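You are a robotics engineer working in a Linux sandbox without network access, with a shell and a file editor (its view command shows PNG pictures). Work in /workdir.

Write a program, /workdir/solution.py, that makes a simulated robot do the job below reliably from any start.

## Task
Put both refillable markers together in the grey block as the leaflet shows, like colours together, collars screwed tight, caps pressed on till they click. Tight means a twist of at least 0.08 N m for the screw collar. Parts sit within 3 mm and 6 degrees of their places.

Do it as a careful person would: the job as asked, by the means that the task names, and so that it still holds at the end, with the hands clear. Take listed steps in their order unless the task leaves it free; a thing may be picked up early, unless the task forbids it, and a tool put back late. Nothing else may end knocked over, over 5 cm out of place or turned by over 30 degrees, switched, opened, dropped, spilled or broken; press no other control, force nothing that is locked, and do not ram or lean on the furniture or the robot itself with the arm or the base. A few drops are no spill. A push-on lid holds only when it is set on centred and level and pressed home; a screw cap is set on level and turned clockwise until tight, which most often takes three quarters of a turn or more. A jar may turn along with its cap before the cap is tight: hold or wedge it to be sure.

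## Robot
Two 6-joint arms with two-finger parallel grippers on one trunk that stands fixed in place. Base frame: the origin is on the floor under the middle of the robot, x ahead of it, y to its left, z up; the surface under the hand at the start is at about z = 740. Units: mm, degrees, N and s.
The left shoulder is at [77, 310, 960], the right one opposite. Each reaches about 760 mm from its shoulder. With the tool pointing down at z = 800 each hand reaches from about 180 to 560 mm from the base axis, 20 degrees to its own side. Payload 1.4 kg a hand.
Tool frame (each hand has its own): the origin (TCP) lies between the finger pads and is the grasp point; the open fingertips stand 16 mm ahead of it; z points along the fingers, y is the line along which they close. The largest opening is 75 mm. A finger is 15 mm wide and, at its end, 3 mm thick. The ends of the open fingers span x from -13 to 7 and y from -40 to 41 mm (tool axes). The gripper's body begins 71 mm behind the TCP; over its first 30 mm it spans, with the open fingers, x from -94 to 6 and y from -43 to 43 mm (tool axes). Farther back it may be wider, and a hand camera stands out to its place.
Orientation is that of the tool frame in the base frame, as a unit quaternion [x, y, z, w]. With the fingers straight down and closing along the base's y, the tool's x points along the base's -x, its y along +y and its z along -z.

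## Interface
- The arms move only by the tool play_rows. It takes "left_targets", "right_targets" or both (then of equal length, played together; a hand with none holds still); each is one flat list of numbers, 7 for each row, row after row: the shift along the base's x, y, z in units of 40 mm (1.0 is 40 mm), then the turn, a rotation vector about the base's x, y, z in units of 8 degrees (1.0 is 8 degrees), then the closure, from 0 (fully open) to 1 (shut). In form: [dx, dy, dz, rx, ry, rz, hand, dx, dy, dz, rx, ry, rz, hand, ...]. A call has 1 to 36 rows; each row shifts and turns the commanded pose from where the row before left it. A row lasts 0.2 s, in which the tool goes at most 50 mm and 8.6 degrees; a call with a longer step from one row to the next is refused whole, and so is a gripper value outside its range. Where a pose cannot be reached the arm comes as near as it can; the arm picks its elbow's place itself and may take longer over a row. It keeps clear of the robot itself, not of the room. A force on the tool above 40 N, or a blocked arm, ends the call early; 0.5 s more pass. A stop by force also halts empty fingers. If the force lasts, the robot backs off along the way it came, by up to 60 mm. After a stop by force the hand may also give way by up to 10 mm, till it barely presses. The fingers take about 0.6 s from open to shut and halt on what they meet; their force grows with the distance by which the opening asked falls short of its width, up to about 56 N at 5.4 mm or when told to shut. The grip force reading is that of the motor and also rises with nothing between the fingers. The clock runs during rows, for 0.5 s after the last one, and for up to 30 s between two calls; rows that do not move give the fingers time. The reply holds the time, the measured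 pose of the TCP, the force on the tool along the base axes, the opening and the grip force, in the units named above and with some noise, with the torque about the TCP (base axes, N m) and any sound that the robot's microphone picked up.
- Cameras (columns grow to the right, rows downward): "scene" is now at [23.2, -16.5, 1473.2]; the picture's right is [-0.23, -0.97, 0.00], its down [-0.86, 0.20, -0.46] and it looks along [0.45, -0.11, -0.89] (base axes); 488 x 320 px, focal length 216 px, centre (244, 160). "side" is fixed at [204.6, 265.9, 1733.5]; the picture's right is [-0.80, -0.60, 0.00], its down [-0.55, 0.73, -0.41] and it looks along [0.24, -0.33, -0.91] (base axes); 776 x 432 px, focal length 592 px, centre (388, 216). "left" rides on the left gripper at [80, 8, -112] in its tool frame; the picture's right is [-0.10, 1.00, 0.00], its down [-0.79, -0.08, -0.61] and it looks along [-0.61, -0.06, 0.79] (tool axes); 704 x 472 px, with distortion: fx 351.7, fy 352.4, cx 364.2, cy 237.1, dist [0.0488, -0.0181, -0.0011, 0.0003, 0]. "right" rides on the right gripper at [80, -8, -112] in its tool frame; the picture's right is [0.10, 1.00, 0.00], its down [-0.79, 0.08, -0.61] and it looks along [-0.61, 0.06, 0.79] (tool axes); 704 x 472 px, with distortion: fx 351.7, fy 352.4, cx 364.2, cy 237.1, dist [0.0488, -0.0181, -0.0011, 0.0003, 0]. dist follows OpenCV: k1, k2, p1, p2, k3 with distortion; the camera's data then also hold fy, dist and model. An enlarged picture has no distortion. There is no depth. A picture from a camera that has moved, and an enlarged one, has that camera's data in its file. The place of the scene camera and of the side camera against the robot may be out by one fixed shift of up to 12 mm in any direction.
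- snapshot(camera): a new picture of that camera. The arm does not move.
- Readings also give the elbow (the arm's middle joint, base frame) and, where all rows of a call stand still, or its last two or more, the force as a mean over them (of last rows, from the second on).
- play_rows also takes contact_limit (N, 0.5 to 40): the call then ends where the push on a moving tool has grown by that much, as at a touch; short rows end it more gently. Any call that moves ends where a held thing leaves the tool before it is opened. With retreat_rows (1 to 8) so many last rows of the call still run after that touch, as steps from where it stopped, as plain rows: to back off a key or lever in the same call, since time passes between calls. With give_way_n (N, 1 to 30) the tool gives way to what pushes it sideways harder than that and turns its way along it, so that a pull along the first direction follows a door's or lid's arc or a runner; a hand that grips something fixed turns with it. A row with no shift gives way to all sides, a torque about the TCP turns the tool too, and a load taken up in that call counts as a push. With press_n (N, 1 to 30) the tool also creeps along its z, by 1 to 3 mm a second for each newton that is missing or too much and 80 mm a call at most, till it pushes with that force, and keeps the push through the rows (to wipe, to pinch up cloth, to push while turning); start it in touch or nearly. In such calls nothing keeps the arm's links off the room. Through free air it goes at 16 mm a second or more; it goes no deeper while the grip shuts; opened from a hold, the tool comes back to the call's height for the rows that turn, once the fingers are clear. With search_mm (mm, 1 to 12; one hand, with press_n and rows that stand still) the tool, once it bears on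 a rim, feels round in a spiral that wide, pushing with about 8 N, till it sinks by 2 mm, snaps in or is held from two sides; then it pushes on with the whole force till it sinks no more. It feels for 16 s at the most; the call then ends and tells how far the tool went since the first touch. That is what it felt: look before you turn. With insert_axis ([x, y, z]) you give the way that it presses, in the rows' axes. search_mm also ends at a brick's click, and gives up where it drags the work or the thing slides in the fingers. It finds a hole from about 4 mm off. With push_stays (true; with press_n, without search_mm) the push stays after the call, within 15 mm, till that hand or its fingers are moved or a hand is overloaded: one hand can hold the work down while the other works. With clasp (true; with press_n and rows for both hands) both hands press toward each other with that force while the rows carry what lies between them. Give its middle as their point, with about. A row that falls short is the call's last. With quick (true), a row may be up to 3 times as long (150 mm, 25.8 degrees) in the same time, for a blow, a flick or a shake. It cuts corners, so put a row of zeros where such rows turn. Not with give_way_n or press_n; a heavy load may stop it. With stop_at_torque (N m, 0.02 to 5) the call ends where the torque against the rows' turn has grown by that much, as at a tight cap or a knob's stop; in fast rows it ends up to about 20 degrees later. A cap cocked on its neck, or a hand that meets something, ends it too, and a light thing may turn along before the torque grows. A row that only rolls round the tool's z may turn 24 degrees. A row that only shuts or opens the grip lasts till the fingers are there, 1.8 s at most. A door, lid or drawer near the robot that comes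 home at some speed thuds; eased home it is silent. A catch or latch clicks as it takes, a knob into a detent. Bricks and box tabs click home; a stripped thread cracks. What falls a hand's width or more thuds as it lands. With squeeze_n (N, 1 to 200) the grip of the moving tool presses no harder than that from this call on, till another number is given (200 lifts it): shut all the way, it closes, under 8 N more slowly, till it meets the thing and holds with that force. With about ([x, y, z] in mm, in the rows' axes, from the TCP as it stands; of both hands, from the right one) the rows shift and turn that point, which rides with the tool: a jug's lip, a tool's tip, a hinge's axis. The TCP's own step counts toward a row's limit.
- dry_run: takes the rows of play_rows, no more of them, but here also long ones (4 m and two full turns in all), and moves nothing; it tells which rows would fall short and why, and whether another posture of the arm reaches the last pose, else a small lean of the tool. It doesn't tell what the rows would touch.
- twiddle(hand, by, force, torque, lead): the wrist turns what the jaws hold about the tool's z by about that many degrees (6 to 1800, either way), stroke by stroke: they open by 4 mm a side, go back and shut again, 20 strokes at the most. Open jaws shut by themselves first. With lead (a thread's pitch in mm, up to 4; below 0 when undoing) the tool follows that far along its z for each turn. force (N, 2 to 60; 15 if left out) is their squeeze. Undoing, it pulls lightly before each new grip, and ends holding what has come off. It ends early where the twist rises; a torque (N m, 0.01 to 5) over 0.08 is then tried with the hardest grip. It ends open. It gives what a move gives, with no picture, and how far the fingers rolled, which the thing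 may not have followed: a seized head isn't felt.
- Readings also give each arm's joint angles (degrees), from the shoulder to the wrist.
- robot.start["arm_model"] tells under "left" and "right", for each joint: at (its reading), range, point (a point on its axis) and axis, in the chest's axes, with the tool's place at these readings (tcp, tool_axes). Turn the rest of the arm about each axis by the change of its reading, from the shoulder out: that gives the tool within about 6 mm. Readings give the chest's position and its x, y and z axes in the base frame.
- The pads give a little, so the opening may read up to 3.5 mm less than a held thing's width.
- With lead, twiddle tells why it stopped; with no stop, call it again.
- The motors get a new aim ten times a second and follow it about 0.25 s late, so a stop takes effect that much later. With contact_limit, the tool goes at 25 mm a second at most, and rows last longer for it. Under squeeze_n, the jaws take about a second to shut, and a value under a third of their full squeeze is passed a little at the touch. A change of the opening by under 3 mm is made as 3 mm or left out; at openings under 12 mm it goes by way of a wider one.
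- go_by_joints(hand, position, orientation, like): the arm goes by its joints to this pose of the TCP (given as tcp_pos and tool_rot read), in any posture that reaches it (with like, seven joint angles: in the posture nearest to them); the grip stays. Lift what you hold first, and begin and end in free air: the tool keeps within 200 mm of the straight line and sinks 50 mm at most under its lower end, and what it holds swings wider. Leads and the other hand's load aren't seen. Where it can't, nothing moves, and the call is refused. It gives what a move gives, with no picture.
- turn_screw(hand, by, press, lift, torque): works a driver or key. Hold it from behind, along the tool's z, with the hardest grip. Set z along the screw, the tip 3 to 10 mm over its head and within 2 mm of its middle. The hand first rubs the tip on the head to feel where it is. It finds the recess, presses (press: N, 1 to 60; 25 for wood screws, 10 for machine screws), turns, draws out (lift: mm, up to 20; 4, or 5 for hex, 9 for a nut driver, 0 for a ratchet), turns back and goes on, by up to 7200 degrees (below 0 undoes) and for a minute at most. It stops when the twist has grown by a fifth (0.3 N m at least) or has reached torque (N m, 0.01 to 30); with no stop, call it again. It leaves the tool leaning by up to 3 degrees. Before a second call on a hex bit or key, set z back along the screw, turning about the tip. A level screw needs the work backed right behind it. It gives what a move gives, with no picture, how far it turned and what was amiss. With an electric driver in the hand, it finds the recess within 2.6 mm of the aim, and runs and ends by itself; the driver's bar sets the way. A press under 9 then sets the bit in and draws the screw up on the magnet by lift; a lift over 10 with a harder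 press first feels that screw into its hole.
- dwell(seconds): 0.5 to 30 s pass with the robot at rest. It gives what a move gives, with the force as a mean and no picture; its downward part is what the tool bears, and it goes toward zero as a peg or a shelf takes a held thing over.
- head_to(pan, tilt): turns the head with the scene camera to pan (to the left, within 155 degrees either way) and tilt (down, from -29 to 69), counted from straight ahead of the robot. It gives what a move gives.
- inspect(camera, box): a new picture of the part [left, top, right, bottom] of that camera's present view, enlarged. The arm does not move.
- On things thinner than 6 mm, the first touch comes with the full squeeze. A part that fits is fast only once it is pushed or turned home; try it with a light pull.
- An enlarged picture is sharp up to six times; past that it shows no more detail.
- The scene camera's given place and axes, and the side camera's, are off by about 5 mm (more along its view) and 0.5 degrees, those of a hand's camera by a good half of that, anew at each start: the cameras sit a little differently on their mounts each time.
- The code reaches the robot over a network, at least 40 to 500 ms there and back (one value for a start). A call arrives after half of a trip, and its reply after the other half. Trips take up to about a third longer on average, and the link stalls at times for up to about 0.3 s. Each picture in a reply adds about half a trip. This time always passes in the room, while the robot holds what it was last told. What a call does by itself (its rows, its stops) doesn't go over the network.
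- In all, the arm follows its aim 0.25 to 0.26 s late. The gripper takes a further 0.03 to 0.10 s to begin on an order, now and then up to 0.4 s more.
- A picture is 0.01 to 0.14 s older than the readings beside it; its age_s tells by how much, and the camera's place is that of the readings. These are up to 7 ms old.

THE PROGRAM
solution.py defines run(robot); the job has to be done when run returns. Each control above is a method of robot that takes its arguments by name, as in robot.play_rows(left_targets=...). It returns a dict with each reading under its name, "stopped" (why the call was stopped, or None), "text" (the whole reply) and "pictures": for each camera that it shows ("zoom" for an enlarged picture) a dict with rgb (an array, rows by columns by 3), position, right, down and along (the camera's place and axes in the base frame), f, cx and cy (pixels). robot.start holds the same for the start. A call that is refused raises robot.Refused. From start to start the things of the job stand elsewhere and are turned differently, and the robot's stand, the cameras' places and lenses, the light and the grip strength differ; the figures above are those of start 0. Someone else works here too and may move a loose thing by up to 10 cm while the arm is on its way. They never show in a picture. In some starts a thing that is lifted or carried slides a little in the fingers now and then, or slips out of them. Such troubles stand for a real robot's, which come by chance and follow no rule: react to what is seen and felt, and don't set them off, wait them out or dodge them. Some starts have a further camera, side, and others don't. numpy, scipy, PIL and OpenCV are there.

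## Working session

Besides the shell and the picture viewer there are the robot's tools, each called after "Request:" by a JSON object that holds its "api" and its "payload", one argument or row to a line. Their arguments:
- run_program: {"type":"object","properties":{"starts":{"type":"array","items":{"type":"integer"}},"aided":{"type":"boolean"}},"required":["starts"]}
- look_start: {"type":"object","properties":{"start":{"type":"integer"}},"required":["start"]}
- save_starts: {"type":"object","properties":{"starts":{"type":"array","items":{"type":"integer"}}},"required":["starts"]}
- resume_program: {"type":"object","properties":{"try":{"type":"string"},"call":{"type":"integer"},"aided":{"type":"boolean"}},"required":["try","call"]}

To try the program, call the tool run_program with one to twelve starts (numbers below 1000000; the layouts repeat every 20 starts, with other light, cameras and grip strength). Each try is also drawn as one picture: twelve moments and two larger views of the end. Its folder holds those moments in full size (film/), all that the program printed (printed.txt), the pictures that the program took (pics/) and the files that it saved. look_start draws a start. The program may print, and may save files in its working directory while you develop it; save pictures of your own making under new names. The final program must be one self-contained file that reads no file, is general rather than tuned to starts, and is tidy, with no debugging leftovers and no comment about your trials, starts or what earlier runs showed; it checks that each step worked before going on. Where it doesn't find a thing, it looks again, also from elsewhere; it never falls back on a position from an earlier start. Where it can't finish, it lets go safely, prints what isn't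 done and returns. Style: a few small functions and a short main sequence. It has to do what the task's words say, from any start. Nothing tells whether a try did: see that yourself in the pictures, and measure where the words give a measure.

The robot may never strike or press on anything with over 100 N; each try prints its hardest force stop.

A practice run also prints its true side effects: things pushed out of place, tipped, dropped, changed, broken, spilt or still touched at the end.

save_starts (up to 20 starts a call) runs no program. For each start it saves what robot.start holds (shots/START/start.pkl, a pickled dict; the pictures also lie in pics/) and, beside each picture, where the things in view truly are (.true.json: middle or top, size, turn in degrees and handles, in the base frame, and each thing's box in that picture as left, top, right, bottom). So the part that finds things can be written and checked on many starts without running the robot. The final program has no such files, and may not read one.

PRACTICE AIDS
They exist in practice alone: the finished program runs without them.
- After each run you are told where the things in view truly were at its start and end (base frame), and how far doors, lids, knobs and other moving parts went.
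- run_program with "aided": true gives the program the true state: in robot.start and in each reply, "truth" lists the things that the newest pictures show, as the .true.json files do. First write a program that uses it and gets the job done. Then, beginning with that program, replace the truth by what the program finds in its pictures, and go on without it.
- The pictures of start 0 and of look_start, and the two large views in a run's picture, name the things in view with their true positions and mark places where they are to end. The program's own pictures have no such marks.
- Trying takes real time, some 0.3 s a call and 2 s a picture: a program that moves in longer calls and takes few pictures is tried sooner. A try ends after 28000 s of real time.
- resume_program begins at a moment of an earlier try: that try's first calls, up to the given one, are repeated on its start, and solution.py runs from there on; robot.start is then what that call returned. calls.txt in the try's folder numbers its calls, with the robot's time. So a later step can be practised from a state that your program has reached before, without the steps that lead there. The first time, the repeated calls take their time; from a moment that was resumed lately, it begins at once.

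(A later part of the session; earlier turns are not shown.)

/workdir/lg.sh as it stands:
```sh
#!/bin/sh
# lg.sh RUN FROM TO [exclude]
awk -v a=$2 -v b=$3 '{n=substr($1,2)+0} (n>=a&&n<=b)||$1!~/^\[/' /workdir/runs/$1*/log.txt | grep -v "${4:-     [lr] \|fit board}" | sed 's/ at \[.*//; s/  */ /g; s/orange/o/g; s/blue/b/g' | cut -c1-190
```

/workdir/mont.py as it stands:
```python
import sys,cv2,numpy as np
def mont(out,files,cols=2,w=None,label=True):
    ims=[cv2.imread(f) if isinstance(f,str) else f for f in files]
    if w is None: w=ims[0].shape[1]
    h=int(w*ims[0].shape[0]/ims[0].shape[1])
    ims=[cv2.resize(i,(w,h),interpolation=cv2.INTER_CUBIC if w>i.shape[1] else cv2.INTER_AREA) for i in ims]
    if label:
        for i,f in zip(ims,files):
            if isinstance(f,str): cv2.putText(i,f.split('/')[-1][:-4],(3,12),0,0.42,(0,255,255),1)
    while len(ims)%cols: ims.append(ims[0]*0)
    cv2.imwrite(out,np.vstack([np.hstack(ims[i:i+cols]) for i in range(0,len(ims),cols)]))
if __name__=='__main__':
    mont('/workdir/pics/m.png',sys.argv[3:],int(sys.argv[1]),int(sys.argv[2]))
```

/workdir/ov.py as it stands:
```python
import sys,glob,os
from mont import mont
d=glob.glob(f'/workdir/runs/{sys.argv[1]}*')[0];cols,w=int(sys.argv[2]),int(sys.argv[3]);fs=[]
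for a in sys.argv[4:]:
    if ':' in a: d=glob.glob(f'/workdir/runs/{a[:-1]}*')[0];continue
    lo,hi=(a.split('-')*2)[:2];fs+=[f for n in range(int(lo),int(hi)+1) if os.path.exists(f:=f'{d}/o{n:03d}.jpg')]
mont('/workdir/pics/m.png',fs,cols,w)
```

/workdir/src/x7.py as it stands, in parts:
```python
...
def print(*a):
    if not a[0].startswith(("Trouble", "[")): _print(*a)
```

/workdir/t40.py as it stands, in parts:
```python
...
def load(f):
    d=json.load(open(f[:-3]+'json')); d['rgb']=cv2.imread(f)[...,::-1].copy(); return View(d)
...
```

View /workdir/pics/m.png

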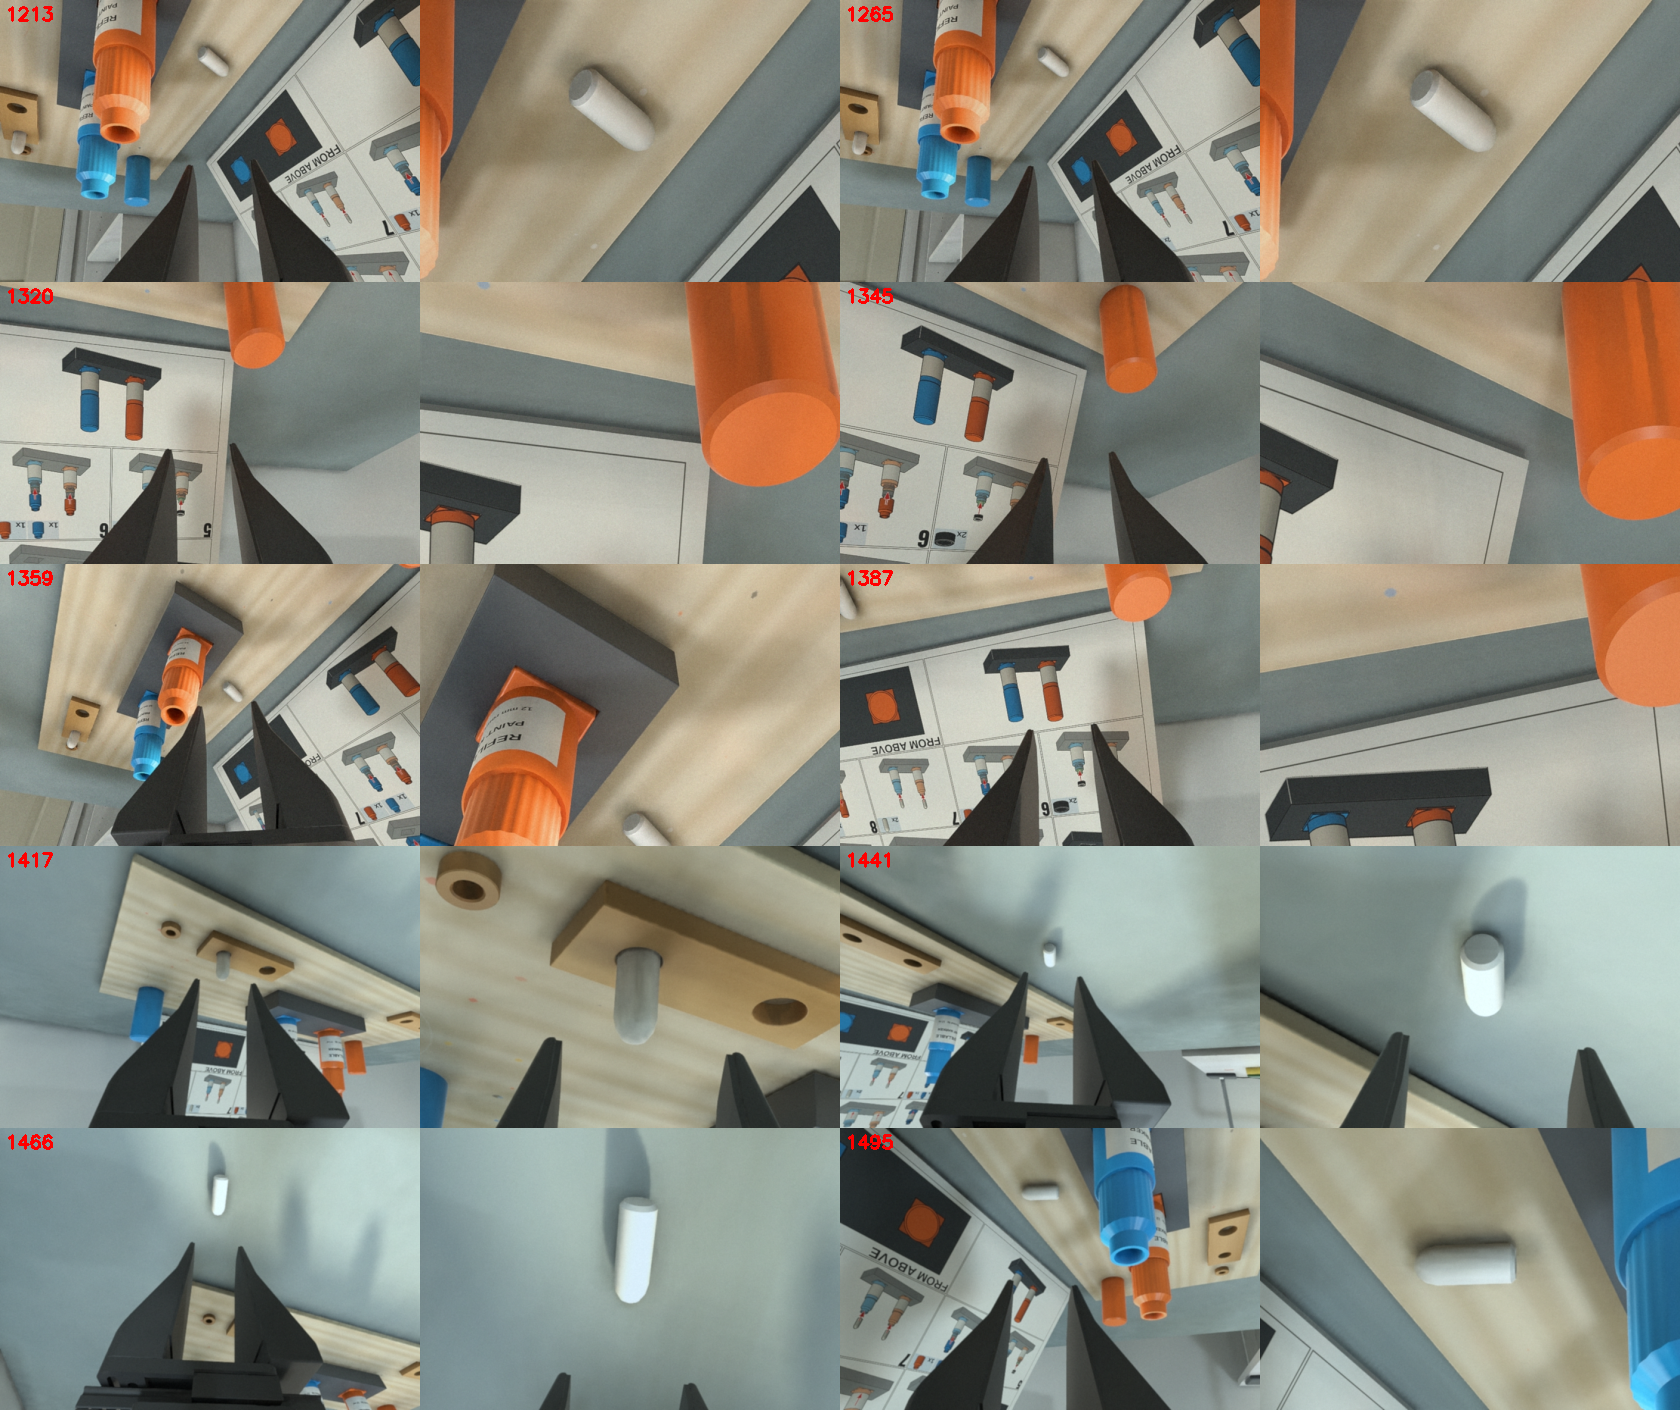

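```bash
cd /workdir && python3 lt.py 038_start107 55 180 barrel; python3 lt.py 038_start107 376 660 valve; python3 lt.py 038_start112 54 445 barrel; python3 lt.py 038_start101 515 575 ring a
```

```text
T(535,124,766 90°) DROP TROUBLE@55 d
 sv0.44(571,141 90°) g[5+0 r6,16,-41] MADE@68 0.83(571,134,768.8 yaw-174 90°) g[48+0 r-19,1,32] p(4.2,13.2,-40.8) p(0.0,0.1,-1.3) T(538,124,766 90°) GRIP@77 20.8/15N T(536,125,781 90°) down -97>-90 T(353,59,779 86°) T(354,58,759 91°) T(357,58,756 90°) g[4+0 r0,32,0] MADE@92 0.87(382,37,757.9 yaw137 90°) g[33+0 r-5,-12,6] p(-7.9,4.1,-40.6) p(0.7,-0.2,-1.2) GRIP@101 31.0/16N T(358,60,771 90°) down -77>0 T(330,270,798 3°) T(326,271,799 2°) T(323,272,787 0°) T(319,272,782 0°) g[13+0 r0,0,-39] MADE@121 0.59(315,275,827.9 yaw116 180°) g[45+0 r-33,73,44] TROUBLE@127 el is not where it was
 sv0.53(314,282 0°) g[14+0 r0,0,-40] MADE@140 0.59(315,276,828.0 yaw123 180°) g[45+0 r33,72,-41] TROUBLE@146 el is not where it was
 g[12+0 r0,0,-39] MADE@168 0.60(286,314,805.0 yaw-53 131°) g[34+0 r0,59,-36] TROUBLE@174 el is not where it was

T(529,-110,760 80°) DROP TROUBLE@376 d
 sv0.45(509,-103 81°) g[3+0 r-2,16,19] MADE@388 0.52(518,-103,758.2 yaw95 59°) TROUBLE@388 ve is not where it was
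 sv0.42(509,-103 81°) g[4+0 r0,17,0] MADE@402 0.57(507,-105,760.1 yaw4 72°) g[51+0 r-18,-6,-31] p(-2.3,10.4,-39.3) p(6.5,0.8,-4.8) p(-0.9,4.9,-9.7) p(-2.1,4.3,-7.8) p(-2.2,4.1,-7.9) p(-2.6,4.1,-7.8) T(532,-107,760 88°) GRIP@419 14.5/15N down 96>81 T(390,-218,750 80°) g[2+0 r0,32,0] T(344,-219,750 80°) T(315,-247,750 80°) MADE@438 0.93(321,-246,750.3 yaw154 80°) g[39+0 r20,15,-46] p(15.7,-2.2,-27.4) p(3.8,-0.8,-0.1) GRIP@447 13.0/15N T(316,-248,764 81°) down -101>-81 T(347,-63,775 82°) T(346,-63,751 82°) T(344,-59,750 80°) g[9+0 r0,32,0] MADE@462 0.93(347,-44,750.8 yaw-133 80°) g[31+0 r5,-12,-7] TROUBLE@468 ve is not where it was
 sv0.47(350,-43 81°) g[9+0 r0,32,0] MADE@481 0.92(348,-44,750.0 yaw-134 79°) g[33+0 r3,2,-6] p(10.6,-2.0,-33.7) p(3.4,-1.4,-2.5) GRIP@490 13.0/13N T(345,-57,763 81°) down -82>0 T(405,-194,750 80°) g[25+0 r0,0,39] MADE@511 0.00(0,0,0.0 yaw0 0°) TROUBLE@511 ve is not where it was
 sv0.49(412,-180 81°) g[10+0 r0,32,0] MADE@524 0.95(411,-179,750.1 yaw-149 80°) g[31+0 r-1,-13,1] p(1.1,-2.6,-34.7) TROUBLE@532 ve is not where it was
 sv0.49(412,-180 81°) g[10+0 r0,32,0] MADE@545 0.94(411,-179,750.4 yaw-149 80°) g[33+0 r0,2,1] p(7.2,-1.6,-33.9) p(2.7,-0.3,-0.7) GRIP@554 13.0/14N T(405,-193,763 80°) down -82>0 T(328,-267,793 12°) T(376,-240,756 175°) g[23+0 r0,0,39] MADE@575 0.28(343,-257,743.8 yaw-11 14°) TROUBLE@575 ve is not where it was
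 sv0.47(369,-233 0°) g[12+0 r0,0,0] MADE@588 0.87(370,-232,773.2 yaw0 180°) g[47+0 r0,-13,0] p(-5.9,-3.0,-47.3) p(5.4,-0.2,-5.8) p(0.7,0.2,-2.7) GRIP@599 20.0/9N T(379,-240,769 180°) down -166>-81 T(373,-255,750 80°) g[3+0 r0,32,0] MADE@620 0.33(345,-257,773.1 yaw180 180°) TROUBLE@620 ve is not where it was
 g[2+0 r0,32,0] MADE@633 0.93(352,-253,750.4 yaw19 80°) g[26+0 r17,59,15] p(59.2,-18.3,-41.2) p(21.8,-8.2,-10.7) p(12.3,-4.8,-6.4) p(10.0,-2.6,-8.3) p(10.5,-0.5,-9.1) p(10.8,1.9,-9.7) GRIP@652 0.0/0N TROUBLE@652 as not caught properly

DROP TROUBLE@54 d
 sv0.57(621,137 0°) g[9+0 r0,0,0] MADE@65 0.56(595,146,821.9 yaw-23 137°) g[55+152 r-50,29,32] TROUBLE@98 barrel is out of reach
 sv0.57(621,137 0°) g[9+0 r0,0,0] MADE@109 0.57(590,154,815.5 yaw-29 128°) g[51+0 r27,20,-18] TROUBLE@138 el is not where it was
 sv0.57(621,137 0°) g[9+0 r0,0,0] MADE@149 0.59(622,134,840.3 yaw135 180°) g[47+0 r0,-13,0] TROUBLE@157 el is not where it was
 sv0.57(621,137 0°) g[9+0 r0,0,0] MADE@168 0.61(567,165,801.7 yaw-34 124°) g[41+0 r28,20,-20] TROUBLE@180 el is not where it was
 g[22+0 r0,0,58] MADE@202 0.79(620,136,756.1 yaw-153 0°) g[0+0 r0,0,3] p(0.9,-0.4,-53.0) p(0.3,-0.7,-1.6) p(-0.0,-0.1,0.2) GRIP@213 31.2/17N TROUBLE@335  barrel does not go in
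 down 12>0 T(349,61,792 1°) T(361,50,782 1°) sv0.59(373,51 0°) g[9+0 r0,0,0] MADE@356 0.59(375,49,829.1 yaw116 180°) g[47+0 r0,-13,0] p(-13.8,-2.3,-67.2) p(-1.7,0.4,2.6) GRIP@367 30.8/21N T(361,51,796 0°) down -166>-90 T(318,274,781 90°) T(315,276,772 92°) T(314,280,756 90°) g[6+0 r0,32,1] MADE@385 0.98(284,288,761.0 yaw-10 90°) g[24+0 r0,61,3] p(32.5,-0.6,-17.8) p(0.1,0.6,0.1) GRIP@394 31.6/18N T(315,279,769 90°) down 28>7 g[7+0 r0,0,0] MADE@409 0.91(371,50,743.5 yaw-45 0°) g[0+0 r0,0,-15] p(-3.0,-0.6,-52.4) p(-0.0,-0.2,0.5) GRIP@418 30.4/20N
T(539,-43,856 27°) DROP TROUBLE@515 d
 TROUBLE@524 ing is not in its seat
 sv0.67(621,-52 90°) g[11+0 r0,0,39] MADE@546 0.00(0,0,0.0 yaw0 0°) TROUBLE@546 ng is not where it was
 sv0.66(621,-52 90°) g[17+0 r0,0,19] MADE@571 0.00(0,0,0.0 yaw0 0°) TROUBLE@571 ng is not where it was
```

```bash
cd /workdir && cat > fm.py <<'E'
"""fm.py RUN FROM TO : moves with the read tool pose, force, moment"""
import sys,glob,pickle,numpy as np
from scipy.spatial.transform import Rotation as R
d=glob.glob(f'/workdir/runs/{sys.argv[1]}*')[0]; a,b=int(sys.argv[2]),int(sys.argv[3])
for n,h,k,r in pickle.load(open(d+'/rows.pkl','rb')):
    if h in('left','right') and a<=n<=b:
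        rows=np.reshape(k[h+'_targets'],(-1,7)); z=R.from_quat(r[h+'_tool_rot']).as_matrix()[:,2]; f=lambda v,p=0:','.join('%.*f'%(p,x) for x in v)
        print(n,len(rows),'d',f(rows[:,:6].sum(0)*[40,40,40,8,8,8]),'at',f(r[h+'_tcp_pos']),'lean %.0f'%(np.sign(z[0])*np.degrees(np.arccos(-z[2]))),'F',f(r[h+'_wrist_force']),'M',f(r[h+'_moment'],1),'op',r[h+'_opening'],'J',f(r[h+'_joint angles']),(r['stopped'] or '')[:60],[l[:90] for l in r['text'].split('\n') if 'short' in l or 'reach' in l] or '')
E
python3 fm.py 038_start107 104 111; python3 fm.py 038_start107 493 500; python3 fm.py 038_start107 557 564;  python3 fm.py 038_start107 636 650; python3 fm.py 038_start104 988 994
```

```text
104 3 d 0,-0,51,0,0,0 at 344,64,840 lean 47 F -1,1,1 M 0.1,0.0,0.0 op 31.0 J 35,8,0,144,-18,79,2  
105 16 d -17,205,-25,47,78,18 at 332,266,809 lean -41 F 0,-1,-2 M 0.0,-0.2,-0.0 op 30.5 J 9,60,0,75,86,92,-1  
106 1 d -5,2,5,0,2,-0 at 331,267,809 lean -41 F -4,1,0 M -0.1,-0.2,-0.0 op 30.5 J 9,60,0,75,86,92,-1  ['left hand out of reach, approached as far as the arm can: row 1 (row 1: joint 4 at its end']
107 1 d -4,1,6,0,2,-0 at 329,268,810 lean -41 F -5,-0,0 M -0.1,-0.2,0.0 op 30.5 J 9,60,0,76,86,92,-1  ['left hand out of reach, approached as far as the arm can: row 1 (row 1: joint 4 at its end']
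109 1 d -2,0,-13,0,2,-0 at 326,269,797 lean -43 F -2,-0,-1 M 0.0,-0.1,0.0 op 30.5 J 8,62,0,75,86,92,-2  
111 7 d -0,0,-25,0,0,0 at 322,269,785 lean -45 F -7,-0,16 M -0.2,-1.4,0.0 op 30.5 J 8,65,0,74,85,92,-1  
493 4 d 9,4,93,-0,0,1 at 344,-70,869 lean 29 F -2,-1,-1 M -0.0,-0.1,-0.0 op 13.0 J 36,11,0,121,20,82,-6  
494 14 d -7,-203,-4,-45,67,-19 at 339,-218,867 lean -32 F -5,-1,0 M 0.0,-0.0,-0.0 op 13.0 J 17,48,0,76,88,89,-9  ['right hand out of reach, approached as far as the arm can: row 11 (row 11: joint 4 at its ']
495 4 d -4,-54,-3,-12,17,-5 at 337,-219,867 lean -32 F -3,-0,0 M 0.1,-0.0,0.0 op 13.0 J 17,48,0,76,88,89,-9  ['right hand out of reach, approached as far as the arm can: row 1 (row 1: joint 4 at its en']
496 4 d -2,-53,-3,-12,17,-5 at 336,-221,866 lean -32 F -3,-2,1 M 0.1,0.0,0.1 op 13.0 J 17,48,0,77,88,90,-8  ['right hand out of reach, approached as far as the arm can: row 1 (row 1: joint 4 at its en']
498 4 d -3,-53,-60,-12,17,-5 at 336,-224,862 lean -33 F -1,-0,-0 M 0.0,-0.1,-0.0 op 13.0 J 17,49,0,76,88,90,-8  ['right hand out of reach, approached as far as the arm can: row 1 (row 1: joint 4 at its en']
499 4 d -3,-50,-56,-11,16,-5 at 334,-227,858 lean -34 F 1,0,-1 M 0.0,0.0,0.0 op 13.0 J 16,50,0,76,88,90,-8  ['right hand out of reach, approached as far as the arm can: row 1 (row 1: joint 4 at its en']
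500 4 d -2,-47,-52,-11,15,-4 at 332,-234,849 lean -36 F -2,-0,1 M 0.0,0.0,-0.0 op 13.0 J 16,52,0,77,88,91,-8  ['right hand out of reach, approached as far as the arm can: row 1 (row 1: joint 4 at its en']
557 4 d 6,-0,92,0,0,1 at 397,-204,864 lean 28 F 0,0,-2 M -0.0,-0.1,0.0 op 13.0 J 14,8,0,125,20,82,-15  
558 14 d -63,-70,-2,-33,73,-11 at 349,-256,865 lean -32 F 4,1,-1 M 0.0,0.1,0.0 op 13.0 J 12,49,0,75,88,93,-9  ['right hand out of reach, approached as far as the arm can: row 11 (row 11: joint 4 at its ']
559 4 d -15,-18,-1,-9,18,-3 at 348,-256,864 lean -33 F -1,-1,-0 M 0.0,0.0,-0.0 op 13.0 J 12,49,0,76,88,93,-9  ['right hand out of reach, approached as far as the arm can: row 1 (row 1: joint 4 at its en']
560 4 d -13,-18,0,-8,18,-3 at 346,-257,863 lean -33 F 5,2,-2 M 0.0,0.0,-0.0 op 13.0 J 12,49,0,76,88,93,-9  ['right hand out of reach, approached as far as the arm can: row 1 (row 1: joint 4 at its en']
562 4 d -14,-16,-57,-9,18,-3 at 345,-258,859 lean -34 F -3,-1,-0 M 0.0,0.0,0.0 op 13.0 J 12,50,0,76,88,94,-9  ['right hand out of reach, approached as far as the arm can: row 1 (row 1: joint 4 at its en']
563 4 d -12,-16,-53,-8,16,-3 at 342,-260,851 lean -36 F 0,0,1 M 0.0,-0.0,0.0 op 13.0 J 12,52,0,76,88,94,-8  ['right hand out of reach, approached as far as the arm can: row 1 (row 1: joint 4 at its en']
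564 3 d -9,-13,-45,-7,15,-2 at 340,-261,847 lean -37 F -4,-2,1 M 0.1,-0.1,0.0 op 13.0 J 12,53,0,76,88,94,-8  ['right hand out of reach, approached as far as the arm can: row 1 (row 1: joint 4 at its en']
636 7 d 5,1,-0,11,34,9 at 387,-256,860 lean -27 F -3,0,-0 M -0.0,-0.0,0.0 op 30.0 J 6,52,0,66,87,82,-21  ['right hand out of reach, approached as far as the arm can: row 6 (row 6: joint 4 at its en']
637 2 d 4,3,0,4,9,3 at 387,-257,859 lean -27 F -3,-0,-0 M -0.1,-0.0,0.0 op 30.0 J 6,52,0,66,88,82,-22  ['right hand out of reach, approached as far as the arm can: row 1 (row 1: joint 4 at its en']
638 2 d 3,3,1,3,9,2 at 386,-257,859 lean -28 F 2,1,1 M -0.0,0.0,0.0 op 30.0 J 6,52,0,66,88,82,-22  ['right hand out of reach, approached as far as the arm can: row 1 (row 1: joint 4 at its en']
640 11 d 2,3,-65,3,9,2 at 387,-258,841 lean -29 F -3,0,0 M -0.0,-0.0,0.0 op 30.0 J 6,56,0,65,88,82,-23  ['right hand out of reach, approached as far as the arm can: row 2 (row 2: joint 4 at its en']
642 14 d -1,2,-48,1,3,1 at 386,-254,793 lean -33 F -0,1,-0 M 0.0,-0.0,0.0 op 30.0 J 6,64,0,63,85,81,-24  
644 10 d 2,1,-11,0,2,0 at 388,-253,782 lean -35 F -1,-0,-1 M 0.0,-0.0,0.0 op 30.0 J 6,68,0,59,87,81,-25  
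646 9 d 0,0,-7,0,1,0 at 391,-255,779 lean -35 F -6,-1,1 M -0.0,0.0,0.0 op 30.0 J 6,69,0,57,88,81,-25  ['right hand out of reach, approached as far as the arm can: row 2 (row 2: joint 4 at its en']
648 9 d -1,-0,-6,0,1,0 at 392,-257,780 lean -35 F -2,0,0 M 0.0,0.0,0.0 op 30.0 J 6,69,0,56,88,81,-25  ['right hand out of reach, approached as far as the arm can: row 2 (row 2: joint 4 at its en']
650 9 d -1,1,-6,0,1,0 at 394,-259,780 lean -34 F 3,0,-1 M 0.1,-0.0,-0.1 op 30.0 J 6,69,0,56,88,81,-25  ['right hand out of reach, approached as far as the arm can: row 2 (row 2: joint 4 at its en']
988 10 d 1,3,-33,-2,-2,1 at 340,72,762 lean 49 F -0,-0,1 M 0.0,0.0,0.0 op 27.5 J 36,27,0,150,-45,80,-11  
990 2 d 0,0,0,0,0,0 at 341,73,761 lean 49 F 0,1,1 M 0.0,0.0,0.0 op 8.5 J 36,27,0,150,-45,80,-10  
991 4 d -0,-1,14,-0,0,0 at 341,72,775 lean 49 F 1,-2,-2 M -0.0,-0.0,-0.0 op 8.5 J 36,23,0,150,-41,80,-10  
993 2 d 1,-1,43,-0,-0,-0 at 342,71,817 lean 49 F 1,0,-2 M -0.0,-0.1,-0.0 op 8.5 J 36,11,0,148,-28,80,-10  
994 15 d -10,200,-7,47,71,27 at 333,270,812 lean -35 F -1,0,-0 M -0.1,-0.0,0.0 op 0.0 J 10,54,0,82,80,95,-7 stopped in row 15 (left hand): the held thing left the tool; 
```

```bash
cd /workdir && ./lg.sh 038_start112 213 245 'learn\| fit \| far \|joint\|     [lr] ' | cut -c1-100 | head -40; python3 fm.py 038_start112 214 235 | cut -c1-200; python3 ov.py 038_start112 4 400 215 221 225 231 038_start101: 512 514 524
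```

```text
[213] grip o barrel 31.2 17.2
[215] hold [ 0.04 -0.05 0. -0.4 0.13 -120.8 ]
[218] sight 0.86 [-0.24 0.3 0.92 0.09 -0.16 -0.11]
[219] sight 0.86 [-0.27 0.1 0.26 0.05 -0.06 -0.02]
[220] hold [ 0.13 -0.05 -0.06 -0.44 0.24 -120.82]
[222] sight 0.84 [ 1.13 1.43 0.03 -0.01 -0.07 0.09]
[223] sight 0.84 [ 0.03 0.08 0.03 0. -0. -0.02]
[224] hold [ 0.21 -0.08 -0.11 -0.52 0.32 -120.85]
[226] sight 0.84 [-0.33 -0.48 0.25 0.01 0.01 -0.06]
[227] hold [ 0.25 -0.11 -0.12 -0.52 0.36 -120.87]
[227] line o barrel [ 0.01 -0.24 0.35 0. -0.05 -0.27]
[229] sight 0.84 [ 0.02 -0.12 0.8 -0.02 -0.06 -0. ]
[230] hold [ 0.09 -0.12 -0.11 -1.29 0.83 -120.88]
[230] rub o barrel
[232] sight 0.81 [ 0.47 0.87 0.47 -0.14 -0.04 0.09]
[233] hold [ -0.22 -0.13 -0.04 -2.87 1.75 -120.89]
[233] rub o barrel
[233] TROUBLE the o barrel caught 10.50
[235] sight 0.84 [ 0.04 0.4 -0.48 0.05 0.02 0.03]
[236] hold [ -0.3 -0.13 -0.03 -3.27 1.98 -120.9 ]
[236] line o barrel [-1.21 -1.58 2.09 -0.5 -0.16 -0.12]
[238] sight 0.97 [-0.07 0.23 -0.7 0.02 0.07 -0.03]
[239] hold [ -0.37 -0.13 -0.05 -3.44 2.09 -120.89]
[239] line o barrel [ 0.1 -2.65 2.01 -0.74 -0.05 -0.15]
[241] sight 0.97 [ 0.03 -0.39 -0.26 0.02 0.02 -0.1 ]
[242] hold [ -0.45 -0.13 0.01 -3.61 2.21 -120.77]
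[242] line o barrel [ 0.86 -0.97 1.93 -0.71 -0.31 0.15]
[244] sight 0.95 [ 0.26 0.44 -0.04 0.03 0.03 0.04]
[245] hold [ -0.4 -0.14 0.03 -3.47 2.14 -120.79]
[245] line o barrel [ 1.49 -1.52 1.96 -0.24 -0.35 0.22]
214 4 d 0,0,15,-0,-0,0 at 605,140,827 lean 33 F 5,-1,-1 M -0.0,-0.0,0.1 op 31.2 J 15,54,0,65,29,84,-8  
216 4 d -1,2,84,0,0,0 at 605,140,909 lean 32 F 0,-1,-3 M -0.0,-0.1,-0.0 op 31.2 J 15,51,0,50,47,84,-7  
217 7 d -65,-89,1,-1,-1,-36 at 539,53,912 lean 34 F 3,-1,0 M -0.0,0.0,0.0 op 31.2 J 24,45,0,60,47,70,-32  
221 11 d 0,-1,-70,-0,0,0 at 540,51,844 lean 34 F -2,1,-0 M 0.0,-0.0,-0.0 op 31.2 J 24,48,0,71,33,70,-32  
225 8 d -1,-2,-4,-0,0,-0 at 538,50,840 lean 34 F -2,0,-1 M 0.0,-0.0,0.0 op 31.2 J 24,48,0,71,32,70,-31  
228 4 d 0,1,-7,0,0,-0 at 539,50,837 lean 35 F 2,0,7 M 0.1,0.1,0.0 op 31.2 J 24,48,0,72,31,69,-31  
231 11 d -0,0,-3,-0,-0,-0 at 541,48,837 lean 36 F -5,2,5 M 0.0,0.0,-0.0 op 31.2 J 24,48,0,73,30,68,-32  
234 8 d -2,1,5,-1,-0,0 at 539,51,837 lean 36 F -6,3,3 M 0.0,0.1,0.0 op 31.2 J 23,47,0,75,28,68,-32  
```

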